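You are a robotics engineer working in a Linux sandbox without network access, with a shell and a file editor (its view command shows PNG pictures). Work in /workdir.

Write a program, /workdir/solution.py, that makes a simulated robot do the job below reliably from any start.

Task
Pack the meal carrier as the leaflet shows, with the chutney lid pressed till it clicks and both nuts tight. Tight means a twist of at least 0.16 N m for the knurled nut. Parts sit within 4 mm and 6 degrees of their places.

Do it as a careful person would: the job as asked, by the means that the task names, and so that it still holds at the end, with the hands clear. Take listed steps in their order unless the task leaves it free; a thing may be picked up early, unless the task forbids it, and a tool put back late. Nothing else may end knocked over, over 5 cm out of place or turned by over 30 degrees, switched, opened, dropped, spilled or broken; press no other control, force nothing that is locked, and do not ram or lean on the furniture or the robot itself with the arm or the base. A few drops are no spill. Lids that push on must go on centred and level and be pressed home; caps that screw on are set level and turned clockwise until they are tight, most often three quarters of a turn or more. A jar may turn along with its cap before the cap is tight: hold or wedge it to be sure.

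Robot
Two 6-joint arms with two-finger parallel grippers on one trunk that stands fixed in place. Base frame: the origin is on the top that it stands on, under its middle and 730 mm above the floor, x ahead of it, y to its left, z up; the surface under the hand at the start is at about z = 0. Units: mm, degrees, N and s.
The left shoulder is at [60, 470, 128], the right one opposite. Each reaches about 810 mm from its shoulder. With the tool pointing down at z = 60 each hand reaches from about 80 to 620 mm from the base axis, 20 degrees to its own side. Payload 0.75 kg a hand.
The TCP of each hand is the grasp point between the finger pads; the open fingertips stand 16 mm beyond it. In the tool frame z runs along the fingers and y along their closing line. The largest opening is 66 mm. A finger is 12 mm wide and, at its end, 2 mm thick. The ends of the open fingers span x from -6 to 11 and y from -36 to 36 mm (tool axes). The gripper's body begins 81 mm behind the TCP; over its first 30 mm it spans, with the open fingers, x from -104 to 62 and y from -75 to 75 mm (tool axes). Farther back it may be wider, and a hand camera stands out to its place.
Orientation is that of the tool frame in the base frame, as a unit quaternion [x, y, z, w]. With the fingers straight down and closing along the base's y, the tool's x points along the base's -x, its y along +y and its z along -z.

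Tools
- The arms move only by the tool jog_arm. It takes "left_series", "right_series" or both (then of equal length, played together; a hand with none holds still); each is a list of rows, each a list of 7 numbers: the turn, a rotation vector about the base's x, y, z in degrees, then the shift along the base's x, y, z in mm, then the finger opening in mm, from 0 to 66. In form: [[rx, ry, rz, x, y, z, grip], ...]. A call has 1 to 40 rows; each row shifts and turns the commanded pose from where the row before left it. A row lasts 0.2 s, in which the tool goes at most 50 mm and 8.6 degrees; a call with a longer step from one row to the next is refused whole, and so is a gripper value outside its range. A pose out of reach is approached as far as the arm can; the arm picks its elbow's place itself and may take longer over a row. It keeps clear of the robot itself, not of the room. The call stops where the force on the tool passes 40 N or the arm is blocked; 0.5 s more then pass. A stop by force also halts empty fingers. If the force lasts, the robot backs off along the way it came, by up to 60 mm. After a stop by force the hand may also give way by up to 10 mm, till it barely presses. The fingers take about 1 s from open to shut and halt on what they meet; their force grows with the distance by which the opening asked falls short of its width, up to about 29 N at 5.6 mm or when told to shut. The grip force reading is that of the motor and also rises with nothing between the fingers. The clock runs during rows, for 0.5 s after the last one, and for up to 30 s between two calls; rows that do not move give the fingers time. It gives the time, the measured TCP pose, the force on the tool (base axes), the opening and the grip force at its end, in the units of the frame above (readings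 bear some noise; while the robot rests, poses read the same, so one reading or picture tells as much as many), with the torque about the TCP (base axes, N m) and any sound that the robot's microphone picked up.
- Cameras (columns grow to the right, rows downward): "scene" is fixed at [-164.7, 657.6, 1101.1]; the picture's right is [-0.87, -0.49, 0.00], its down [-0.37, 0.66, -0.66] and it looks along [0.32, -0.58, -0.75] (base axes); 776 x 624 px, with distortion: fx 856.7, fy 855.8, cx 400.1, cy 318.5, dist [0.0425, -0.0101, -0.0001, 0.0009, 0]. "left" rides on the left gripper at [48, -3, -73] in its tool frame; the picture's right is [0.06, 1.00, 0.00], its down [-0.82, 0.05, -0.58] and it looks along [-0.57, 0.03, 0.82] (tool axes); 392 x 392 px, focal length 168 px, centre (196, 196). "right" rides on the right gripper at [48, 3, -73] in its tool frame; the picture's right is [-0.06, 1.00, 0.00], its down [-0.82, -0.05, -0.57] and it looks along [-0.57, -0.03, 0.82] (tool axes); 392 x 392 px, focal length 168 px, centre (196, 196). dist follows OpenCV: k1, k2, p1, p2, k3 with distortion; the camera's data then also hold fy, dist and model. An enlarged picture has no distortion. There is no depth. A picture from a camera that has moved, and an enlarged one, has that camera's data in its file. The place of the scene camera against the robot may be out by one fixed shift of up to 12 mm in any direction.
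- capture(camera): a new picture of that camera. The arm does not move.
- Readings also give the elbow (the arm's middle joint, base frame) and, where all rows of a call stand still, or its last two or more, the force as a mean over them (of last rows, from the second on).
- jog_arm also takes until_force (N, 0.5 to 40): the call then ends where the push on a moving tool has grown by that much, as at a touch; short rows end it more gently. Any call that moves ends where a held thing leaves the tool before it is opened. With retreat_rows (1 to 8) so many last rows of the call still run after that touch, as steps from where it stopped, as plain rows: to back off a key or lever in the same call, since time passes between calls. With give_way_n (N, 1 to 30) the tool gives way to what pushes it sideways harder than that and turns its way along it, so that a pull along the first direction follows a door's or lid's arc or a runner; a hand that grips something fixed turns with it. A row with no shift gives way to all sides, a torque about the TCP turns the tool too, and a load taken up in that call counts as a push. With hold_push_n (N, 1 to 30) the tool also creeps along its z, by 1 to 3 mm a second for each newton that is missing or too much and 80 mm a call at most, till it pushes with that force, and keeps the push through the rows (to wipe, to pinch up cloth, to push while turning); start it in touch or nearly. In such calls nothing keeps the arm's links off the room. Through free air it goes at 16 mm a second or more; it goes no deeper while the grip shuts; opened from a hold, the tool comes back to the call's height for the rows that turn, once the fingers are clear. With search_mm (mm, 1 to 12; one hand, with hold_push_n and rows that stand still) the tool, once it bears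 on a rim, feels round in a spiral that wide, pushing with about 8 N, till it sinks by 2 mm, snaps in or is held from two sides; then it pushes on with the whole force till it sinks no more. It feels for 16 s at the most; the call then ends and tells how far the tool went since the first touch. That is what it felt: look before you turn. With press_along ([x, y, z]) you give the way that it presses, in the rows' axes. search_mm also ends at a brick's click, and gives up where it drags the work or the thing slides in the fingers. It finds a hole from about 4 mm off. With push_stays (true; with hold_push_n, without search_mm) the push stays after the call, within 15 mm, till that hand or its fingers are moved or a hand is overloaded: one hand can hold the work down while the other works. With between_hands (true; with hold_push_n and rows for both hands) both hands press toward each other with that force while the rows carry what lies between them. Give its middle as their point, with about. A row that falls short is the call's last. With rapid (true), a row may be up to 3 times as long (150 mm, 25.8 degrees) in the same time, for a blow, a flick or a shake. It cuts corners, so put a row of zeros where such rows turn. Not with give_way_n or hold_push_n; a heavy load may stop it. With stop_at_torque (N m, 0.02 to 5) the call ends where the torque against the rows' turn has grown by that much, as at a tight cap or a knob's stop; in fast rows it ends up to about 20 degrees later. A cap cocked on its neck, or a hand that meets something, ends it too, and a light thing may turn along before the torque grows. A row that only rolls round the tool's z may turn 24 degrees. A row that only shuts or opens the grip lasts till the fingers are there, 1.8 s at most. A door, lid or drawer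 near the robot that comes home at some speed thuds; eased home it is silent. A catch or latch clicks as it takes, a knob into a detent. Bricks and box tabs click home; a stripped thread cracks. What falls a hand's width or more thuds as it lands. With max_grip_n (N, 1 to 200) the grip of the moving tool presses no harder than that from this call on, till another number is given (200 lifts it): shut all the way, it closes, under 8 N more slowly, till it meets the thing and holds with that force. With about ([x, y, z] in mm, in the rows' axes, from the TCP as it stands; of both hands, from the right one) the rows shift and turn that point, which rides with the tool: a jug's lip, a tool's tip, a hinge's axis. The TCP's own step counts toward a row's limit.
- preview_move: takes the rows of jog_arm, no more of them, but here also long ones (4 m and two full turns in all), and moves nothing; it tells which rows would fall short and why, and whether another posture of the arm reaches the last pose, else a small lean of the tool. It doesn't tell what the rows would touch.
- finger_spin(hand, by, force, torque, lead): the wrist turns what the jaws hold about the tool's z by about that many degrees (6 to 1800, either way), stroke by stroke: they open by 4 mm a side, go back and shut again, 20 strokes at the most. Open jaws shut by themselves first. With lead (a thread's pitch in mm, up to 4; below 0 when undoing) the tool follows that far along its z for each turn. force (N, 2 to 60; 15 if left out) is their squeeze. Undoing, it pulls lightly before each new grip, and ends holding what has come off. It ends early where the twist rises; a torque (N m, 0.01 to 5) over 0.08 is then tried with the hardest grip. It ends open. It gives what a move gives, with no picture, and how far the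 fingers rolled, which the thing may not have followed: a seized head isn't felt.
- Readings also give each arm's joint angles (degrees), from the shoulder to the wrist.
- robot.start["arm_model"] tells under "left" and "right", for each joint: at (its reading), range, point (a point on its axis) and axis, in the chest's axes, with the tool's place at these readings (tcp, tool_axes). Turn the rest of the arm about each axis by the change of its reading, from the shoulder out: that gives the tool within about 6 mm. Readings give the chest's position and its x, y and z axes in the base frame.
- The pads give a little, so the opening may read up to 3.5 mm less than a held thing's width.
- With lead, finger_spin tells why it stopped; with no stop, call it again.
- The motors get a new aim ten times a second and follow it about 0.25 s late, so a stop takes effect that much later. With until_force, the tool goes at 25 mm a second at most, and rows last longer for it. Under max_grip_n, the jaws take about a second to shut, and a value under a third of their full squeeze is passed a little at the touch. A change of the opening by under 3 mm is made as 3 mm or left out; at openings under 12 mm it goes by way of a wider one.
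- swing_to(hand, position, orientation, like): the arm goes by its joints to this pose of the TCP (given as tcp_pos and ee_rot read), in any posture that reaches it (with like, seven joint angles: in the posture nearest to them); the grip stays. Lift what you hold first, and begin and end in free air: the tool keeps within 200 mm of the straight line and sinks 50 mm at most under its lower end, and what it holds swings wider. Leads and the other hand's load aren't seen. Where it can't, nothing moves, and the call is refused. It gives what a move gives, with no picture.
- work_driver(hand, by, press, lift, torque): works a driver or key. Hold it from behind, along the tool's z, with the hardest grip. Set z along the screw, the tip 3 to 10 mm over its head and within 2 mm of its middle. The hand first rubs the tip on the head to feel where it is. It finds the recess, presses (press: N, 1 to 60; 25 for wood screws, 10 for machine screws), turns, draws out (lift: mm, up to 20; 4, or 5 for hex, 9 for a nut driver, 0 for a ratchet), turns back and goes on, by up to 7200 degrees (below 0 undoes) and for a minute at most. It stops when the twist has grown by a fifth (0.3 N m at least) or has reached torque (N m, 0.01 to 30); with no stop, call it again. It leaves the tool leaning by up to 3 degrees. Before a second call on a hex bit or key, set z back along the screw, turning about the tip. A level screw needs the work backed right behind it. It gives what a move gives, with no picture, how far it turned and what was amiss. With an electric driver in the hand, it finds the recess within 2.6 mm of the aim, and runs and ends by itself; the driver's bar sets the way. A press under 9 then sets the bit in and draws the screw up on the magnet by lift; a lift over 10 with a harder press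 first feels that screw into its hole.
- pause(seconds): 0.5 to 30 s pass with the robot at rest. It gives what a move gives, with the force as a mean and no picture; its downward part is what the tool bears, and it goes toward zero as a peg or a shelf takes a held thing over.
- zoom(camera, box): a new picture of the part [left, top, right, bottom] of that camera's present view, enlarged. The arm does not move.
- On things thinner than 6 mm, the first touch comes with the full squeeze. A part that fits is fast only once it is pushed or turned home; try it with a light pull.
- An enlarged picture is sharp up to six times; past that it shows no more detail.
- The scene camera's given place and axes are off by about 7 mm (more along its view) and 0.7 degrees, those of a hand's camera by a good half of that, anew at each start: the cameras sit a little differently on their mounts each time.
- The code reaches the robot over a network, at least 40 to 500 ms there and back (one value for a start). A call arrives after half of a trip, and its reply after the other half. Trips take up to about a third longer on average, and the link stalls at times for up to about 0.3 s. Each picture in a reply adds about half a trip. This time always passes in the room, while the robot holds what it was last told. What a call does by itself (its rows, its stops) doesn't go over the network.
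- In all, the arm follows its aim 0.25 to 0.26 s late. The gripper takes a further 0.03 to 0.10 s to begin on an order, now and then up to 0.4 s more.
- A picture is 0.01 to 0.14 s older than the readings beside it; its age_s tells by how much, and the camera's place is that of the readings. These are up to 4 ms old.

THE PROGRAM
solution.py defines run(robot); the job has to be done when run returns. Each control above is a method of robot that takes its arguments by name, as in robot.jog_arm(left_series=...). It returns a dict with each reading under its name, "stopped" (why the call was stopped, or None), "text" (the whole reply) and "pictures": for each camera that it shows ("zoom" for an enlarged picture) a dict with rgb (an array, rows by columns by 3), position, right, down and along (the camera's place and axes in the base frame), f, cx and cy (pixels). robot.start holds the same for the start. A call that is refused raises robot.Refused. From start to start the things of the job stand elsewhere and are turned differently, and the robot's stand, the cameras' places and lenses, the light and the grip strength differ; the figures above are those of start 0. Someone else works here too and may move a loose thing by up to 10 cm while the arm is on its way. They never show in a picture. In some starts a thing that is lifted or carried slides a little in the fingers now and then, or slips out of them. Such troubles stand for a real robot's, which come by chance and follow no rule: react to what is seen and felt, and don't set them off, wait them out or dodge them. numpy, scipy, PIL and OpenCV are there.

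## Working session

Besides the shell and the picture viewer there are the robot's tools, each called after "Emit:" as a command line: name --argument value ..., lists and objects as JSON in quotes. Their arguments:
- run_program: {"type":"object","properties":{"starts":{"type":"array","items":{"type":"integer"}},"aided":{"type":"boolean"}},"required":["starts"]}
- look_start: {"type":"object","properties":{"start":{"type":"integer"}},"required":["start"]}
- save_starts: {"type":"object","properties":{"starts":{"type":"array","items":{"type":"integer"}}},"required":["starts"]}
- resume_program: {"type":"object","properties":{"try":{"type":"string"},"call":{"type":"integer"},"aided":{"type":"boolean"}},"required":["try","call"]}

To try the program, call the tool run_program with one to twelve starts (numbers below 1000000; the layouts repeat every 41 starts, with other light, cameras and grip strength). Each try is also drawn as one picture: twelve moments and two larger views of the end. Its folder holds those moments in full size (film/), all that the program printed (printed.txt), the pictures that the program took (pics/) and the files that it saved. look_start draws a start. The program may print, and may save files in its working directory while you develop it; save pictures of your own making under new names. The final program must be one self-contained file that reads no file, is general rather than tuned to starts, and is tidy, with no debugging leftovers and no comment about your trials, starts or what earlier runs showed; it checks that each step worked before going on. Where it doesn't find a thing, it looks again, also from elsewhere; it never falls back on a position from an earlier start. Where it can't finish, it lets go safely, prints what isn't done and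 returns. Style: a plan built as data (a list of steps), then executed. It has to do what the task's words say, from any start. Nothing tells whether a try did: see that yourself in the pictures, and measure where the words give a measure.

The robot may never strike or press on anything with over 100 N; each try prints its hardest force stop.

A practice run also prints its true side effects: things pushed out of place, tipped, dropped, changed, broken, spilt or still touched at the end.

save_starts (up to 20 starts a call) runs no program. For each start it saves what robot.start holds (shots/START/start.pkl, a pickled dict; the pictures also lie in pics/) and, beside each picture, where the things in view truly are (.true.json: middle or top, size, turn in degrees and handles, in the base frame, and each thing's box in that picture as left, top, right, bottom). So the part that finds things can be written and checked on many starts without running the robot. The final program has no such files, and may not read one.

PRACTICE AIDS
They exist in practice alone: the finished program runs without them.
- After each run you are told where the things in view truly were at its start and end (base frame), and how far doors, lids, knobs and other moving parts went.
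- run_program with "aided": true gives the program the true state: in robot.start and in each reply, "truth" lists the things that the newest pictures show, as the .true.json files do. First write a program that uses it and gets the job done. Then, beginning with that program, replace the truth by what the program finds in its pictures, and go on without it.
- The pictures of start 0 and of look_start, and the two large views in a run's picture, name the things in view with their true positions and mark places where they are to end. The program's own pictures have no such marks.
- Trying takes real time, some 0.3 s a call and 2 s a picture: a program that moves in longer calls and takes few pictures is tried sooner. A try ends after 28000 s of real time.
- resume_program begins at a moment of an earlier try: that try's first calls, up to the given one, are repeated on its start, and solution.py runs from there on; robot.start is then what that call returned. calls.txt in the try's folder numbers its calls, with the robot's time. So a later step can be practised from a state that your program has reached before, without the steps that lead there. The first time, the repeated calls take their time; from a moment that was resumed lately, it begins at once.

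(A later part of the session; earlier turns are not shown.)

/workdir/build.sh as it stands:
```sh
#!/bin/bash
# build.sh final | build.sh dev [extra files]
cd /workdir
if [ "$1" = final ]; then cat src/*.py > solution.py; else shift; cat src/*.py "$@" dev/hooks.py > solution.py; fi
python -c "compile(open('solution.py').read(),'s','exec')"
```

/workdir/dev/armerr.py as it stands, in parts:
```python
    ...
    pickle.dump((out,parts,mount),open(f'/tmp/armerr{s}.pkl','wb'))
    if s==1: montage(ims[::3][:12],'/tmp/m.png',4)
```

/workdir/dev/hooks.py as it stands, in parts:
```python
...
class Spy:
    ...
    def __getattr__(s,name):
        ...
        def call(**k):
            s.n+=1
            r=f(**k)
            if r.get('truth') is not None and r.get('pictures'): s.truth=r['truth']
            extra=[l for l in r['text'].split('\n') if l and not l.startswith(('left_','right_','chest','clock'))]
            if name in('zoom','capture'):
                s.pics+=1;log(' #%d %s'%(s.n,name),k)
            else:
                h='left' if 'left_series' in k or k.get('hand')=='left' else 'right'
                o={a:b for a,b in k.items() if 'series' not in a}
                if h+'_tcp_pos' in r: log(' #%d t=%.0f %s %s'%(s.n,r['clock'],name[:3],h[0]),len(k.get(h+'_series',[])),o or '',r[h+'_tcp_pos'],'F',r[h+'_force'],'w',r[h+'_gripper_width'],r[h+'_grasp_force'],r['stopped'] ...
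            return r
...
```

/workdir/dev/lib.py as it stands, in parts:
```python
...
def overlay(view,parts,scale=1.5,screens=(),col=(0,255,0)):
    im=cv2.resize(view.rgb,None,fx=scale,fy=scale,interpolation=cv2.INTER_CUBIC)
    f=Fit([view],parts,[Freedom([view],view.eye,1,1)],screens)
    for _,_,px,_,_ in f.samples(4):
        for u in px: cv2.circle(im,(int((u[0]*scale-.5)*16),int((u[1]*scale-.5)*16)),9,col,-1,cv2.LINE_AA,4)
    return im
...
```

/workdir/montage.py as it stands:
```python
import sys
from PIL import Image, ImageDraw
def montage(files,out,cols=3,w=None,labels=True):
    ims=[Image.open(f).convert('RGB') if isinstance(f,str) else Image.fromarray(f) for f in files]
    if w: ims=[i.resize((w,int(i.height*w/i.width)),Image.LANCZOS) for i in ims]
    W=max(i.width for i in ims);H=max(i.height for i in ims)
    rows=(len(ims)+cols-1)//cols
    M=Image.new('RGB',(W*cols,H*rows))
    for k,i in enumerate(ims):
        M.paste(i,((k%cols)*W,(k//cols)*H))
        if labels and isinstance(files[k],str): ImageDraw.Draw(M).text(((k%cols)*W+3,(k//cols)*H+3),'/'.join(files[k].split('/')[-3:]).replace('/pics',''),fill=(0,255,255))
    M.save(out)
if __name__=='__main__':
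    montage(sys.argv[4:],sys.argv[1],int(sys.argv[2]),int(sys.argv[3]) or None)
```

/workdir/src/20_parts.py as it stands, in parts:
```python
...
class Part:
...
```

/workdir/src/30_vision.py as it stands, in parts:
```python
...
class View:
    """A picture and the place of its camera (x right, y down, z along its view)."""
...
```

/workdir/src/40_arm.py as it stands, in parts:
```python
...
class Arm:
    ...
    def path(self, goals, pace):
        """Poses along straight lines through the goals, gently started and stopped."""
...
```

```bash
cd /workdir; cut -c1-190 runs/007_start0/log.txt
```

```text
 #1 t=3 jog l 9  [299.8, 235.7, 274.4] F [4.0, -3.1, 1.7] w 66.0 0.0  ["left joints allow a turn about the tool's z of: [220.0, -130.0]"]
 #2 capture {'camera': 'left'}
survey left [0.68] [ 0.  -0.2 -0.2 -3.1  0.2 -0.3]
 #3 t=5 jog l 7  [199.3, 264.1, 198.3] F [-0.3, -3.1, 2.3] w 66.0 0.0  ["left joints allow a turn about the tool's z of: [220.0, -120.0]"]
 #4 capture {'camera': 'left'}
survey left [0.68, 0.75] [-0.  -0.6  0.1 -2.6  0.5  0.2]
 #5 t=11 jog l 22  [325.6, 167.1, 217.1] F [-3.4, 3.4, -2.4] w 66.0 0.0  ["left joints allow a turn about the tool's z of: [300.0, -40.0]"]
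 #6 capture {'camera': 'left'}
survey left [0.68, 0.75, 0.69] [-0.  -0.4 -0.  -3.   0.6  0.6]
 #7 t=20 jog l 38  [341.8, 263.5, 221.2] F [-3.6, 1.1, -2.1] w 66.0 0.1  ["left joints allow a turn about the tool's z of: [100.0, -240.0]"]
 #8 capture {'camera': 'left'}
survey left [0.68, 0.75, 0.69, 0.68] [ 0.   0.  -0.4 -2.7  0.7  0.7]
  resid rot [ 0.  -0.5 -0.1] mm [-2.3 -1.  -0.2]
  resid rot [0.4 0.3 0.1] mm [ 0.2  0.2 -0.4]
  resid rot [ 0.1 -0.4 -0.1] mm [-0.2 -0.5  0.1]
  resid rot [-0.3  0.2  0.1] mm [2.2 1.7 0.9]
rice tin [244.9 240.8   4. ] rv [  0.   0. -89.]
date tin [396.1 244.    4. ] rv [  0.    0.  -88.6]
chutney pot [318.4 105.9   4. ] rv [  0.    0.  -89.3]
chutney lid [217.4 104.8   4. ] rv [  0.    0.  -89.3]
 #9 t=22 jog r 4  [299.1, -304.0, 271.0] F [3.5, 1.6, 2.7] w 66.0 0.1  ["right joints allow a turn about the tool's z of: [140.0, -210.0]"]
 #10 capture {'camera': 'right'}
survey right [0.82] [ 0.  -0.2 -0.2  0.5  0.8 -0.2]
 #11 t=24 jog r 7  [211.3, -334.5, 200.6] F [2.0, 1.3, 3.1] w 66.0 0.1  ["right joints allow a turn about the tool's z of: [130.0, -210.0]"]
 #12 capture {'camera': 'right'}
survey right [0.81, 0.86] [-0.   0.4 -0.7  0.5  0.5 -1.1]
 #13 t=30 jog r 23  [328.7, -247.1, 217.0] F [-3.1, -3.1, -1.7] w 66.0 0.0  ["right joints allow a turn about the tool's z of: [50.0, -290.0]"]
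 #14 capture {'camera': 'right'}
survey right [0.81, 0.87, 0.84] [-0.   0.  -0.5  0.4  0.1 -1.4]
 #15 t=39 jog r 38  [339.1, -346.9, 217.2] F [-3.5, 0.5, -2.6] w 66.0 0.0  ["right joints allow a turn about the tool's z of: [250.0, -90.0]"]
 #16 capture {'camera': 'right'}
survey right [0.81, 0.87, 0.84, 0.86] [ 0.   0.1 -0.5  0.2  0.2 -1.2]
  resid rot [-0.3  0.1 -0. ] mm [0.9 1.5 0.3]
  resid rot [ 0.  -0.1  0.2] mm [-1.2  0.3  0.1]
  resid rot [ 0.4 -0.  -0.1] mm [-0.2 -1.5  1. ]
  resid rot [-0.1  0.1  0. ] mm [ 0.3 -0.3 -0.6]
lentil tin [ 238.7 -355.8    4. ] rv [  0.    0.  -89.8]
carrier lid [ 372.6 -355.2    4. ] rv [ -0.   -0.  -90.1]
handle [ 466.7 -340.1    4. ] rv [ -0.   -0.  -90.1]
nut [ 242.4 -220.4    4. ] rv [ -0.   -0.  -90.2]
nut2 [ 342.7 -220.4    4. ] rv [ -0.   -0.  -90.2]
 #17 t=42 jog l 9  [221.5, 114.8, 271.4] F [2.7, -3.1, 2.2] w 66.0 0.1  ["left joints allow a turn about the tool's z of: [130.0, -220.0]"]
 #18 t=46 jog r 13  [286.7, -75.4, 196.8] F [2.5, 3.7, 1.6] w 66.0 0.1  ["right joints allow a turn about the tool's z of: [210.0, -140.0]"]
 #19 zoom {'camera': 'right', 'box': [0, 0, 267, 267]}
locate frame 0.76 rot [0.  0.  0.3] mm [ 0.4 -0.   0. ]
 #20 t=48 jog r 7  [283.0, -78.8, 68.1] F [1.3, 0.3, 1.9] w 45.0 0.0  ["right joints allow a turn about the tool's z of: [210.0, -140.0]"]
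 #21 t=49 jog r 1  [282.6, -78.7, 65.8] F [-1.8, -3.8, -0.4] w 45.0 0.2  ["right joints allow a turn about the tool's z of: [210.0, -140.0]"]
 #22 t=49 jog r 1  [282.9, -76.7, 66.2] F [-0.5, 0.4, -2.1] w 45.0 0.2  ["right joints allow a turn about the tool's z of: [210.0, -140.0]"]
 #23 t=50 jog r 1  [284.3, -77.2, 68.2] F [-0.1, -0.2, -3.2] w 45.0 0.1  ["right joints allow a turn about the tool's z of: [210.0, -140.0]"]
 #24 capture {'camera': 'right'}
locate frame 0.81 rot [ 0.   0.  -0.2] mm [1.2 0.4 0. ]
 #25 t=52 jog r 6  [284.0, -76.1, 36.6] F [0.8, 0.4, 1.7] w 45.0 0.0  ["right joints allow a turn about the tool's z of: [210.0, -140.0]"]
 #26 t=53 jog r 1  [285.6, -76.4, 34.8] F [0.3, -0.6, 2.0] w 45.0 0.0  ["right joints allow a turn about the tool's z of: [210.0, -140.0]"]
at grip rot [-0.1 -0.   0.2] mm [-0.5  0.2 -0.1]
 #27 zoom {'camera': 'left', 'box': [157, 0, 365, 208]}
 #28 t=55 jog r 2 {'max_grip_n': 200} [285.3, -76.9, 33.1] F [-0.3, 2.4, 4.9] w 18.1 29.1  ["right joints allow a turn about the tool's z of: [210.0, -140.0]"]
 #29 t=56 jog r 2  [285.0, -77.8, 38.6] F [0.1, 0.2, -8.0] w 18.1 28.9  ["right joints allow a turn about the tool's z of: [210.0, -140.0]"]
 #30 capture {'camera': 'right'}
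inhand frame 0.68 rot [ 0.1  1.7 -0.3] mm [ 0.1  1.1 -0.3] tilt 2.2
 #31 t=62 jog r 22  [222.4, 34.4, 45.7] F [-2.8, -7.4, -5.3] w 18.1 28.8  ["right joints allow a turn about the tool's z of: [100.0, -250.0]"]
 #32 t=62 jog r 1  [220.7, 32.6, 35.6] F [2.9, 8.9, -1.3] w 18.4 28.7  ["right joints allow a turn about the tool's z of: [100.0, -240.0]"]
 #33 t=63 jog r 1  [223.5, 29.2, 35.6] F [3.3, 9.1, -6.7] w 18.3 28.9  ["right joints allow a turn about the tool's z of: [100.0, -240.0]"]
 #34 t=64 jog r 1  [223.4, 28.8, 42.0] F [2.5, 7.1, -7.1] w 18.3 28.6  ["right joints allow a turn about the tool's z of: [100.0, -240.0]"]
 #35 t=65 jog r 1  [223.7, 31.6, 46.2] F [-0.2, 0.9, -7.6] w 18.3 29.4  ["right joints allow a turn about the tool's z of: [100.0, -240.0]"]
 #36 t=66 jog r 1  [224.5, 30.7, 44.3] F [2.6, 8.7, -6.3] w 18.3 28.9  ["right joints allow a turn about the tool's z of: [100.0, -240.0]"]
 #37 t=67 jog r 1  [223.0, 31.1, 44.9] F [-0.9, -4.7, -6.6] w 18.3 29.0  ["right joints allow a turn about the tool's z of: [100.0, -240.0]"]
 #38 t=69 jog r 6  [223.5, 31.0, 37.5] F [-0.5, 1.3, -3.2] w 18.1 28.6  ["right joints allow a turn about the tool's z of: [100.0, -240.0]"]
 #39 t=70 jog r 2 {'max_grip_n': 200} [224.0, 30.5, 37.3] F [-0.4, -0.8, -0.8] w 45.2 0.1  ["right joints allow a turn about the tool's z of: [100.0, -240.0]"]
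 #40 t=72 jog r 7  [225.0, 35.4, 193.2] F [-2.7, -9.1, -3.5] w 45.2 0.0  ["right joints allow a turn about the tool's z of: [100.0, -240.0]"]
 #41 t=78 jog r 24  [224.6, -199.4, 268.5] F [2.8, 2.6, 1.9] w 66.0 0.1  ["right joints allow a turn about the tool's z of: [230.0, -120.0]"]
 #42 zoom {'camera': 'right', 'box': [124, 28, 268, 172]}
locate frame 0.9 rot [0.  0.  0.8] mm [-1.6  1.9  0. ]
 #43 t=81 jog l 10  [291.8, 235.3, 228.3] F [1.3, -1.7, 1.7] w 66.0 0.1  ["left joints allow a turn about the tool's z of: [120.0, -220.0]"]
 #44 zoom {'camera': 'left', 'box': [77, 13, 236, 172]}
locate rice tin 0.8 rot [0.  0.  0.2] mm [-0.1 -0.5  0. ]
 #45 t=83 jog l 7  [290.0, 239.0, 78.9] F [0.2, -0.3, 2.3] w 22.3 0.1  ["left joints allow a turn about the tool's z of: [130.0, -220.0]"]
 #46 t=84 jog l 1  [289.6, 236.9, 76.6] F [-2.0, 1.6, -1.3] w 22.3 0.2  ["left joints allow a turn about the tool's z of: [130.0, -220.0]"]
 #47 t=85 jog l 1  [290.3, 235.6, 78.6] F [0.8, -0.3, -2.3] w 22.3 0.0  ["left joints allow a turn about the tool's z of: [130.0, -220.0]"]
 #48 zoom {'camera': 'left', 'box': [0, 0, 242, 242]}
locate rice tin 0.66 rot [ 0.   0.  -0.4] mm [-1.7 -1.9  0. ]
 #49 t=87 jog l 5  [286.2, 236.3, 46.6] F [1.3, -0.5, 2.3] w 22.3 0.0  ["left joints allow a turn about the tool's z of: [130.0, -220.0]"]
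 #50 t=88 jog l 1  [285.3, 235.0, 46.3] F [-2.0, 2.8, -0.1] w 22.3 0.0  ["left joints allow a turn about the tool's z of: [130.0, -220.0]"]
 #51 t=88 jog l 1  [289.2, 232.9, 48.6] F [-2.3, 2.4, -1.0] w 22.3 0.0  ["left joints allow a turn about the tool's z of: [130.0, -220.0]"]
at grip rot [ 0.2  0.1 -0.3] mm [-0.5  0.7  0.2]
 #52 zoom {'camera': 'right', 'box': [143, 111, 241, 209]}
 #53 t=90 jog l 2 {'max_grip_n': 200} [289.7, 233.0, 48.8] F [-1.5, 1.0, -0.4] w 3.2 29.0  ["left joints allow a turn about the tool's z of: [130.0, -220.0]"]
 #54 t=92 jog l 5  [289.9, 233.0, 77.3] F [1.0, -0.1, -6.9] w 3.2 28.6  ["left joints allow a turn about the tool's z of: [130.0, -220.0]"]
 #55 capture {'camera': 'left'}
inhand rice tin 0.45 rot [-1.7  1.  -2.9] mm [-0.1  0.9 -0.7] tilt 1.8
 #56 t=99 jog l 31  [217.3, 7.6, 189.2] F [3.3, -9.8, 1.7] w 3.2 28.9  ["left joints allow a turn about the tool's z of: [240.0, -100.0]"]
 #57 t=100 jog l 2  [214.2, 10.2, 192.4] F [3.4, -8.7, 0.1] w 3.2 28.8  ["left joints allow a turn about the tool's z of: [240.0, -100.0]"]
 #58 t=101 jog l 1  [217.6, 10.4, 196.9] F [1.3, -6.0, -3.0] w 3.2 28.8  ["left joints allow a turn about the tool's z of: [240.0, -100.0]"]
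 #59 t=102 jog l 1  [217.9, 10.0, 199.7] F [1.2, -3.9, -2.1] w 3.2 28.7  ["left joints allow a turn about the tool's z of: [240.0, -100.0]"]
 #60 t=103 jog l 1  [214.9, 12.0, 199.7] F [-1.1, 2.5, -4.3] w 3.2 28.7  ["left joints allow a turn about the tool's z of: [240.0, -100.0]"]
 #61 t=104 jog l 1  [215.8, 11.8, 199.7] F [-2.6, 5.1, -4.4] w 3.2 28.8  ["left joints allow a turn about the tool's z of: [240.0, -100.0]"]
 #62 t=104 jog l 1  [217.5, 10.4, 195.2] F [-1.0, 4.3, -3.0] w 3.2 28.7  ["left joints allow a turn about the tool's z of: [240.0, -100.0]"]
 #63 t=105 jog l 1  [217.2, 10.5, 192.7] F [3.2, -6.9, -0.3] w 3.2 29.1  ["left joints allow a turn about the tool's z of: [240.0, -100.0]"]
 #64 zoom {'camera': 'right', 'box': [120, 36, 275, 191]}
 #65 capture {'camera': 'left'}
  fix right rot [-0.2 -0.3 -0. ] mm [-1.4  1.1 -0.3]
  fix left rot [-0.3  0.4 -0.3] mm [-7.2 -0.3 -1.9]
  slip rot [ 2.7  0.1 -0. ] mm [-0.4 -0.2  0.1]
watch {('r', 'frame'): (0.92, 596), ('r', 'rice tin'): (0.73, 566), ('l', 'frame'): (0.72, 153), ('l', 'rice tin'): (0.56, 156)}
miss rot [-2.6 -0.4  0.7] mm [ 8.2 -1.3  0. ]
 #66 t=107 jog l 2  [226.6, 11.8, 186.6] F [2.7, -8.6, -1.9] w 3.2 29.0  ["left joints allow a turn about the tool's z of: [240.0, -100.0]"]
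 #67 t=108 jog l 1  [223.8, 11.2, 189.6] F [3.5, -7.5, -1.0] w 3.2 28.8  ["left joints allow a turn about the tool's z of: [240.0, -100.0]"]
 #68 zoom {'camera': 'right', 'box': [121, 37, 273, 189]}
 #69 capture {'camera': 'left'}
  fix right rot [ 0. -0. -0.] mm [-0.1 -0.1 -0.1]
  fix left rot [ 0.  -0.   0.2] mm [-0.6 -0.  -1.1]
  slip rot [-0.  -0.1 -0.4] mm [0.4 0.2 1.1]
watch {('r', 'frame'): (0.92, 596), ('r', 'rice tin'): (0.75, 582), ('l', 'frame'): (0.66, 150), ('l', 'rice tin'): (0.56, 156)}
miss rot [-0.1  0.3  0.1] mm [ 0.  -0.3  1.1]
 #70 t=111 jog l 8 {'until_force': 8} [224.6, 12.7, 171.9] F [3.1, -8.3, -1.5] w 3.2 28.7  ["left joints allow a turn about the tool's z of: [240.0, -100.0]"]
 #71 zoom {'camera': 'right', 'box': [125, 37, 268, 180]}
 #72 capture {'camera': 'left'}
  fix right rot [-0.  -0.  -0.1] mm [-0.3  0.1  0. ]
  fix left rot [-0.1 -0.1  0.1] mm [ 0.1  0.3 -1.3]
  slip rot [-0.1  0.1  0. ] mm [0.1 0.2 0.7]
watch {('r', 'frame'): (0.93, 591), ('r', 'rice tin'): (0.76, 567), ('l', 'frame'): (0.67, 156), ('l', 'rice tin'): (0.66, 155)}
miss rot [ 0.4 -0.1  0.1] mm [-0.4 -2.3 -0.8]
 #73 t=120 jog l 38 {'until_force': 8} [223.5, 14.4, 56.5] F [0.2, -3.7, 0.8] w 3.2 29.5  ["left joints allow a turn about the tool's z of: [240.0, -100.0]"]
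None
 #74 zoom {'camera': 'right', 'box': [129, 36, 264, 171]}
 #75 capture {'camera': 'left'}
  fix right rot [ 0.   0.  -0.4] mm [-0.8 -1.9  0.2]
  fix left rot [ 0.  -0.2  0.1] mm [ 1.5 -0.4 -0.6]
  slip rot [-0.2  0.4  0.4] mm [0.1 0.4 0.8]
watch {('r', 'frame'): (0.87, 514), ('r', 'rice tin'): (0.84, 475), ('l', 'frame'): (0.71, 123), ('l', 'rice tin'): (0.66, 152)}
seated [-0.3 -1.4  9.5] rv [  -0.4    2.  -179.7]
 #76 t=122 jog l 2 {'max_grip_n': 200} [223.4, 14.0, 56.2] F [-0.7, 0.0, 1.0] w 11.1 0.1  ["left joints allow a turn about the tool's z of: [240.0, -100.0]"]
 #77 t=125 jog l 13  [222.9, 12.1, 225.4] F [-2.8, 6.4, -3.3] w 11.2 0.0  ["left joints allow a turn about the tool's z of: [240.0, -100.0]"]
 #78 t=130 jog l 22  [220.8, 117.6, 271.9] F [1.1, -3.0, -0.2] w 65.7 0.1  ["left joints allow a turn about the tool's z of: [130.0, -220.0]"]
 #79 zoom {'camera': 'right', 'box': [126, 34, 267, 175]}
 #80 t=133 jog r 10  [292.7, -354.2, 227.9] F [2.0, 0.2, 1.5] w 66.0 0.1  ["right joints allow a turn about the tool's z of: [230.0, -110.0]"]
 #81 zoom {'camera': 'right', 'box': [152, 15, 314, 177]}
locate lentil tin 0.86 rot [ 0.   0.  -0.4] mm [-2.1 -1.6  0. ]
 #82 t=135 jog r 7  [284.2, -355.5, 75.6] F [0.5, -0.1, 2.5] w 22.4 0.0  ["right joints allow a turn about the tool's z of: [230.0, -110.0]"]
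 #83 t=136 jog r 1  [286.6, -355.8, 75.5] F [3.5, 2.3, 0.6] w 22.4 0.0  ["right joints allow a turn about the tool's z of: [230.0, -110.0]"]
 #84 t=137 jog r 1  [287.8, -358.3, 77.8] F [-0.1, -0.4, -3.3] w 22.4 0.1  ["right joints allow a turn about the tool's z of: [230.0, -110.0]"]
 #85 t=138 jog r 1  [288.1, -358.1, 78.0] F [-2.6, -1.2, -2.0] w 22.4 0.1  ["right joints allow a turn about the tool's z of: [230.0, -110.0]"]
 #86 zoom {'camera': 'right', 'box': [139, 0, 392, 253]}
locate lentil tin 0.81 rot [ 0.   0.  -0.1] mm [1.9 0.1 0. ]
 #87 t=139 jog r 5  [287.6, -355.8, 47.8] F [-0.7, 0.4, 2.8] w 22.4 0.1  ["right joints allow a turn about the tool's z of: [230.0, -110.0]"]
 #88 t=140 jog r 1  [289.1, -356.2, 47.6] F [-3.4, -0.4, -0.5] w 22.4 0.1  ["right joints allow a turn about the tool's z of: [230.0, -110.0]"]
 #89 t=141 jog r 1  [289.9, -357.6, 47.6] F [3.3, 0.7, -0.8] w 22.4 0.0  ["right joints allow a turn about the tool's z of: [230.0, -110.0]"]
at grip rot [ 0.  -0.2  0.3] mm [-0.5  0.4  0.2]
 #90 zoom {'camera': 'left', 'box': [148, 114, 246, 212]}
 #91 t=142 jog r 2 {'max_grip_n': 200} [289.2, -357.9, 47.6] F [3.8, 2.3, 0.2] w 3.0 29.2  ["right joints allow a turn about the tool's z of: [230.0, -110.0]"]
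 #92 t=144 jog r 5  [290.3, -358.4, 75.7] F [-0.3, 1.3, -5.7] w 3.0 28.8  ["right joints allow a turn about the tool's z of: [230.0, -110.0]"]
 #93 capture {'camera': 'right'}
inhand lentil tin 0.79 rot [ 0.2 -0.2  2.8] mm [-0.7 -1.5  0. ] tilt 0.3
 #94 t=151 jog r 31  [227.8, -87.3, 192.3] F [-0.3, 0.9, -0.3] w 3.0 28.8  ["right joints allow a turn about the tool's z of: [100.0, -240.0]"]
 #95 t=152 jog r 2  [226.7, -86.3, 182.8] F [2.7, 7.1, -1.2] w 3.0 29.0  ["right joints allow a turn about the tool's z of: [100.0, -240.0]"]
 #96 t=153 jog r 2  [226.5, -89.2, 194.3] F [-0.6, 1.1, -5.5] w 3.0 28.6  ["right joints allow a turn about the tool's z of: [100.0, -240.0]"]
 #97 t=154 jog r 1  [227.7, -89.3, 195.7] F [0.5, 1.7, -3.6] w 3.0 29.0  ["right joints allow a turn about the tool's z of: [100.0, -240.0]"]
 #98 t=155 jog r 1  [228.2, -89.0, 196.5] F [-0.1, -0.3, -5.7] w 3.0 29.1  ["right joints allow a turn about the tool's z of: [100.0, -240.0]"]
 #99 t=156 jog r 1  [227.4, -88.5, 196.9] F [0.3, -0.8, -3.7] w 3.0 28.9  ["right joints allow a turn about the tool's z of: [100.0, -240.0]"]
 #100 t=157 jog r 1  [227.1, -88.7, 196.5] F [0.8, 1.4, -1.1] w 3.0 28.9  ["right joints allow a turn about the tool's z of: [100.0, -240.0]"]
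 #101 zoom {'camera': 'left', 'box': [103, 7, 284, 188]}
 #102 capture {'camera': 'right'}
  fix left rot [-0.7 -0.2 -0.7] mm [-8.4  1.2  1.7]
  fix right rot [-0.3  0.1  0.1] mm [-2.   1.9  5.1]
  slip rot [-0.  0.  2.] mm [0.4 0.3 3.5]
watch {('l', 'frame'): (0.43, 463), ('l', 'rice tin'): (0.81, 358), ('l', 'lentil tin'): (0.77, 459), ('r', 'frame'): (0.82, 99), ('r', 'rice tin'): (0.62, 97), ('r', 'lentil tin'): (0.44, 1
miss rot [ 0.3 -0.1 -2. ] mm [  3.8  -1.8 -16.3]
 #103 t=159 jog r 3  [226.9, -91.1, 180.2] F [1.9, 6.4, -1.0] w 3.0 29.0  ["right joints allow a turn about the tool's z of: [100.0, -240.0]"]
 #104 t=160 jog r 1  [228.0, -90.7, 178.1] F [1.9, 4.3, 0.1] w 3.0 29.1  ["right joints allow a turn about the tool's z of: [100.0, -240.0]"]
 #105 t=161 jog r 1  [228.9, -91.4, 179.8] F [-1.0, -3.9, -4.5] w 3.0 28.6  ["right joints allow a turn about the tool's z of: [100.0, -240.0]"]
 #106 t=161 jog r 1  [228.5, -90.9, 180.0] F [-1.1, -2.3, -2.4] w 3.0 28.6  ["right joints allow a turn about the tool's z of: [100.0, -240.0]"]
 #107 zoom {'camera': 'left', 'box': [112, 4, 290, 182]}
 #108 capture {'camera': 'right'}
  fix left rot [-0.1  0.1 -0.1] mm [ 0.7  0.3 -0.2]
  fix right rot [-0.2 -0.  -0.3] mm [-0.7  0.6  0.4]
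  slip rot [0.2 0.1 0.9] mm [ 1.1 -0.2 -0.8]
watch {('l', 'frame'): (0.42, 454), ('l', 'rice tin'): (0.82, 363), ('l', 'lentil tin'): (0.83, 455), ('r', 'frame'): (0.81, 91), ('r', 'rice tin'): (0.77, 106), ('r', 'lentil tin'): (0.51, 
miss rot [-0.2 -0.1 -0.5] mm [-0.  -0.6 -0.8]
 #109 t=163 jog r 1  [229.1, -90.4, 178.5] F [2.6, 5.5, 2.7] w 3.0 28.6  ["right joints allow a turn about the tool's z of: [100.0, -240.0]"]
 #110 t=164 jog r 1  [228.1, -92.0, 178.9] F [-0.1, 1.8, -2.2] w 3.0 29.4  ["right joints allow a turn about the tool's z of: [100.0, -240.0]"]
 #111 t=165 jog r 1  [227.9, -91.8, 179.3] F [-0.2, -0.7, -3.4] w 3.0 28.8  ["right joints allow a turn about the tool's z of: [100.0, -240.0]"]
 #112 zoom {'camera': 'left', 'box': [112, 4, 289, 181]}
 #113 capture {'camera': 'right'}
  fix left rot [0.  0.1 0.1] mm [0.1 0.  0.3]
  fix right rot [-0.2 -0.2  0.2] mm [-0.2  0.2  1.3]
  slip rot [ 0.6 -0.4 -0.2] mm [ 0.7 -0.5 -1.4]
watch {('l', 'frame'): (0.42, 454), ('l', 'rice tin'): (0.84, 364), ('l', 'lentil tin'): (0.8, 458), ('r', 'frame'): (0.74, 91), ('r', 'rice tin'): (0.76, 110), ('r', 'lentil tin'): (0.72, 1
miss rot [-0.5  0.4  0.2] mm [-0.5 -0.2 -0.4]
 #114 t=168 jog r 8 {'until_force': 8} [226.9, -90.6, 162.6] F [0.6, -0.3, 1.2] w 3.0 29.3  ["right joints allow a turn about the tool's z of: [100.0, -240.0]"]
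 #115 zoom {'camera': 'left', 'box': [116, 4, 285, 173]}
 #116 capture {'camera': 'right'}
  fix left rot [ 0.2  0.1 -0.1] mm [ 0.8 -0.7  0.4]
  fix right rot [ 0. -0. -0.] mm [-0.4 -0.3  0.9]
  slip rot [0.5 0.1 0.3] mm [ 0.4 -0.1 -1. ]
watch {('l', 'frame'): (0.41, 464), ('l', 'rice tin'): (0.8, 342), ('l', 'lentil tin'): (0.75, 473), ('r', 'frame'): (0.77, 90), ('r', 'rice tin'): (0.74, 111), ('r', 'lentil tin'): (0.74, 1
miss rot [-1.3  0.3 -0.4] mm [ 0.7 -1.4 -4.1]
 #117 t=174 jog r 26 {'until_force': 8} [225.5, -89.2, 89.4] F [1.1, 3.6, -1.0] w 2.9 28.8 stopped in row 23 (right hand): the force on the tool changed by as much as was asked; the commande
stopped in row 23 (right hand): the force on the tool changed by as much as was asked; the commanded pose now lies on the row's line, as far along as the tool got
 #118 zoom {'camera': 'left', 'box': [122, 4, 281, 163]}
 #119 capture {'camera': 'right'}
  fix left rot [ 0.6  0.4 -0.1] mm [ 2.  -4.  -3.8]
  fix right rot [ 0.2  0.  -0.2] mm [-0.9  0.2 -2.4]
  slip rot [0.8 6.2 0.8] mm [ 2.5 -0.7 -2.6]
watch {('l', 'frame'): (0.69, 498), ('l', 'rice tin'): (0.43, 221), ('l', 'lentil tin'): (0.82, 421), ('r', 'frame'): (0.77, 84), ('r', 'rice tin'): (0.86, 42), ('r', 'lentil tin'): (0.41, 1
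seated [ 3.7 -2.1 49.7] rv [-2.1 -5.6  0.2]
 #120 t=176 jog r 2 {'max_grip_n': 200} [225.7, -89.3, 89.5] F [0.4, 0.9, -1.4] w 10.9 0.2  ["right joints allow a turn about the tool's z of: [100.0, -240.0]"]
 #121 t=179 jog r 10  [229.9, -88.0, 218.2] F [-1.0, 0.0, -2.6] w 10.9 0.1  ["right joints allow a turn about the tool's z of: [100.0, -240.0]"]
 #122 t=184 jog r 22  [224.4, -202.4, 275.5] F [2.4, 2.2, 2.2] w 66.0 0.2  ["right joints allow a turn about the tool's z of: [230.0, -120.0]"]
 #123 zoom {'camera': 'left', 'box': [117, 0, 285, 168]}
```

View /workdir/runs/007_start0/film.png

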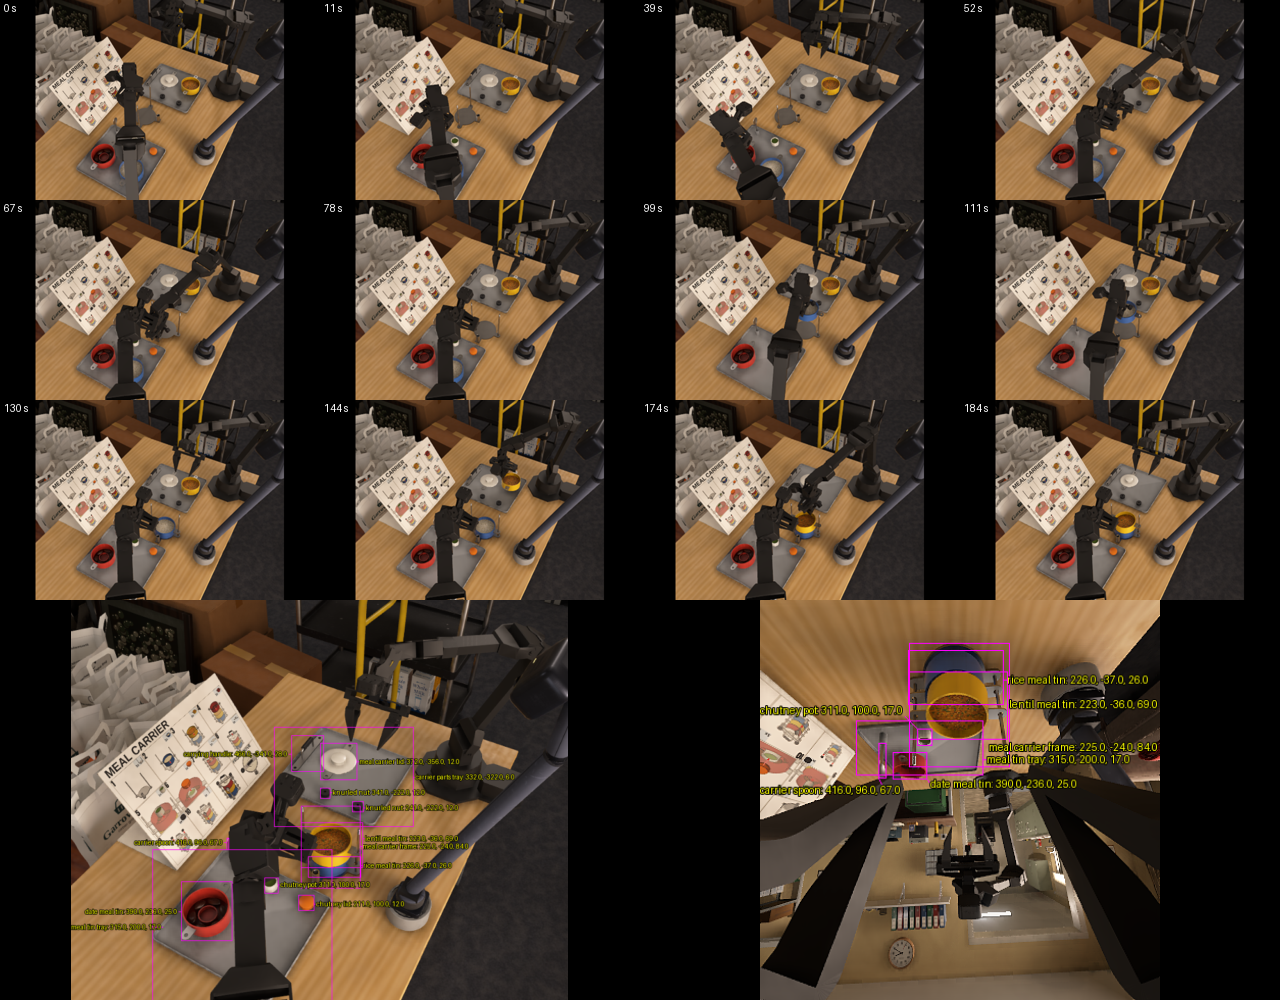

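```bash
cd /workdir; sed -i "s/if l and not l.startswith(('left_','right_','chest','clock'))/if l and not l.startswith(('left_','right_','chest','clock','left joints allow','right joints allow'))/" dev/hooks.py
cat > dev/show.py <<'E'
import sys;sys.path.insert(0,'/workdir/dev')
from lib import *
def load(run):
    d=glob.glob(f'/workdir/runs/{run}*')[0] if not os.path.exists(run) else run
    out={}
    for e in pickle.load(open(d+'/views.pkl','rb')):
        v=View(dict(rgb=cv2.imdecode(e['png'],-1),f=e['f'],cx=e['cx'],cy=e['cy']),e['pose'],e['angles'])
        v.clear=np.unpackbits(e['clear'])[:v.clear.size].reshape(v.clear.shape)
        v.e=e;v.parts=[Part(n,k,T) for n,k,T,_,_ in e['fit']];out[e['n']]=v
    return out
if __name__=='__main__':
    V=load(sys.argv[1]);cols=int(sys.argv[2]);scale=float(sys.argv[3]);ims=[]
    for a in sys.argv[4:]:
        raw=a.endswith('r');v=V[int(a.rstrip('r'))]
        im=overlay(v,[] if raw else v.parts,scale);cv2.putText(im,a+v.e['side'][0],(4,16),0,.55,(255,0,255),2);ims.append(im)
    montage(ims,'/tmp/m.png',cols)
E
python dev/show.py 007 4 1.2 27r 52r 55 64 65 74 75 112 113 118 123r 79r
```

```text
(no output)
```

View /tmp/m.png

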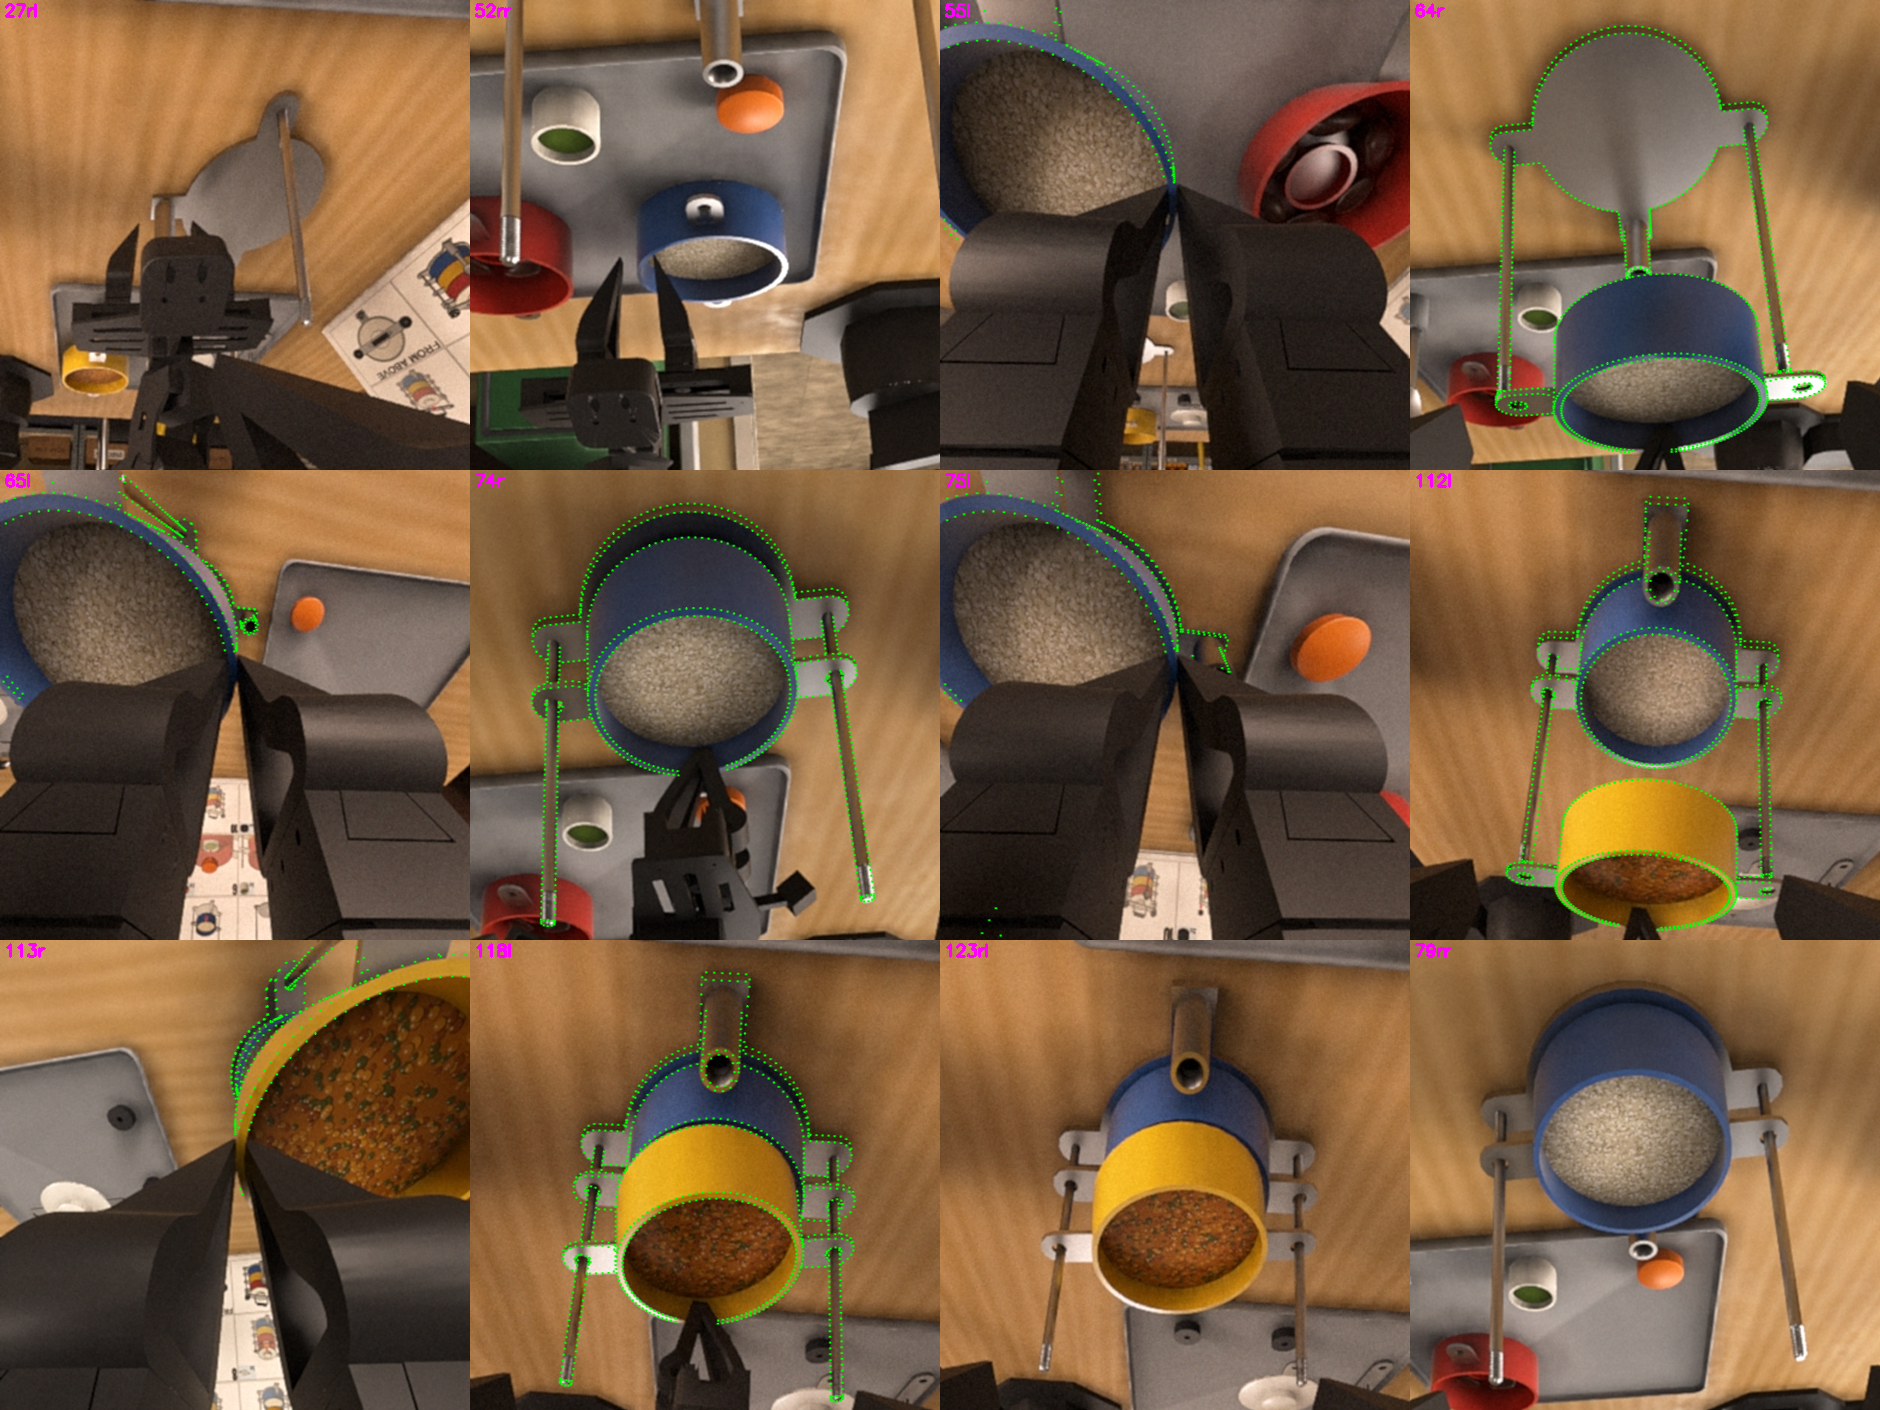

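```bash
cd /workdir; python - <<'E'
import sys;sys.path.insert(0,'dev')
from show import *
V=load('007')
for n in (55,64,68,71,74,79,112,115,118,123):
    print(n,[(t['name'][:8],t['centre'],t['yaw'],t['tilt'],t['foot_top_z']) for t in V[n].e['truth'] if t['name'] in('meal carrier frame','rice meal tin','lentil meal tin') and abs(t['centre'][1])<100 or n==55 and 'rice' in t['name']])
print([ (t['name'],t['size']) for t in V[2].e['truth']+V[10].e['truth']])
ims=[cv2.resize(V[123].rgb[60:330,70:340],None,fx=3,fy=3,interpolation=cv2.INTER_CUBIC),cv2.resize(V[90].rgb,None,fx=2.06,fy=2.06,interpolation=cv2.INTER_CUBIC)]
montage(ims,'/tmp/m.png',2)
E
```

```text
55 [('meal car', [225.0, -26.0, 84.0], -179.0, 0, [0.0, 168.0]), ('rice mea', [241.0, 237.0, 53.0], -92.0, 0, [32.0, 75.0])]
64 [('meal car', [225.0, -26.0, 84.0], -179.0, 0, [0.0, 168.0]), ('rice mea', [217.0, -40.0, 164.0], 0.0, 3, [140.0, 188.0])]
68 [('meal car', [225.0, -26.0, 84.0], -179.0, 0, [0.0, 168.0]), ('rice mea', [225.0, -40.0, 163.0], 1.0, 0, [142.0, 184.0])]
71 [('meal car', [225.0, -26.0, 84.0], -179.0, 0, [0.0, 168.0]), ('rice mea', [226.0, -38.0, 145.0], 1.0, 0, [124.0, 167.0])]
74 [('meal car', [225.0, -24.0, 84.0], -179.0, 0, [0.0, 168.0]), ('rice mea', [225.0, -36.0, 31.0], 1.0, 1, [8.0, 54.0])]
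79 [('meal car', [225.0, -23.0, 84.0], -178.0, 0, [0.0, 168.0]), ('rice mea', [225.0, -36.0, 26.0], 2.0, 0, [5.0, 47.0])]
112 [('meal car', [225.0, -23.0, 84.0], -178.0, 0, [0.0, 168.0]), ('rice mea', [225.0, -36.0, 26.0], 2.0, 0, [5.0, 47.0]), ('lentil m', [227.0, -40.0, 159.0], -179.0, 1, [137.0, 181.0])]
115 [('meal car', [225.0, -23.0, 84.0], -178.0, 0, [0.0, 168.0]), ('rice mea', [225.0, -36.0, 26.0], 2.0, 0, [5.0, 47.0]), ('lentil m', [225.0, -38.0, 143.0], -178.0, 2, [120.0, 166.0])]
118 [('meal car', [225.0, -24.0, 84.0], -178.0, 0, [0.0, 168.0]), ('rice mea', [226.0, -37.0, 26.0], 1.0, 0, [5.0, 48.0]), ('lentil m', [223.0, -37.0, 70.0], -178.0, 6, [39.0, 100.0])]
123 [('meal car', [225.0, -24.0, 84.0], -178.0, 0, [0.0, 168.0]), ('rice mea', [226.0, -37.0, 26.0], 1.0, 0, [5.0, 47.0]), ('lentil m', [223.0, -36.0, 69.0], -179.0, 4, [41.0, 97.0])]
[('meal carrier frame', [166.0, 139.0, 168.0]), ('rice meal tin', [166.0, 105.0, 42.0]), ('lentil meal tin', [166.0, 105.0, 42.0]), ('date meal tin', [166.0, 105.0, 42.0]), ('chutney pot', [37.0, 37.0, 26.0]), ('meal carrier lid', [166.0, 104.0, 16.0]), ('carrying handle', [166.0, 22.0, 47.0]), ('carrier spoon', [30.0, 8.0, 127.0]), ('chutney lid', [36.0, 36.0, 15.0]), ('knurled nut', [28.0, 28.0, 15.0]), ('knurled nut', [28.0, 28.0, 15.0]), ('meal tin tray', [280.0, 310.0, 34.0]), ('carrier parts tray', [280.0, 310.0, 12.0]), ('meal carrier frame', [166.0, 139.0, 168.0]), ('rice meal tin', [166.0, 105.0, 42.0]), ('lentil meal tin', [166.0, 105.0, 42.0]), ('date meal tin', [166.0, 105.0, 42.0]), ('chutney pot', [37.0, 37.0, 26.0]), ('meal carrier lid', [166.0, 104.0, 16.0]), ('carrying handle', [166.0, 22.0, 47.0]), ('carrier spoon', [30.0, 8.0, 127.0]), ('chutney lid', [36.0, 36.0, 15.0]), ('knurled nut', [28.0, 28.0, 15.0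]), ('knurled nut', [28.0, 28.0, 15.0]), ('meal tin tray', [280.0, 310.0, 34.0]), ('carrier parts tray', [280.0, 310.0, 12.0]), ('meal carrier leaflet', [420.0, 193.0, 265.0])]
```

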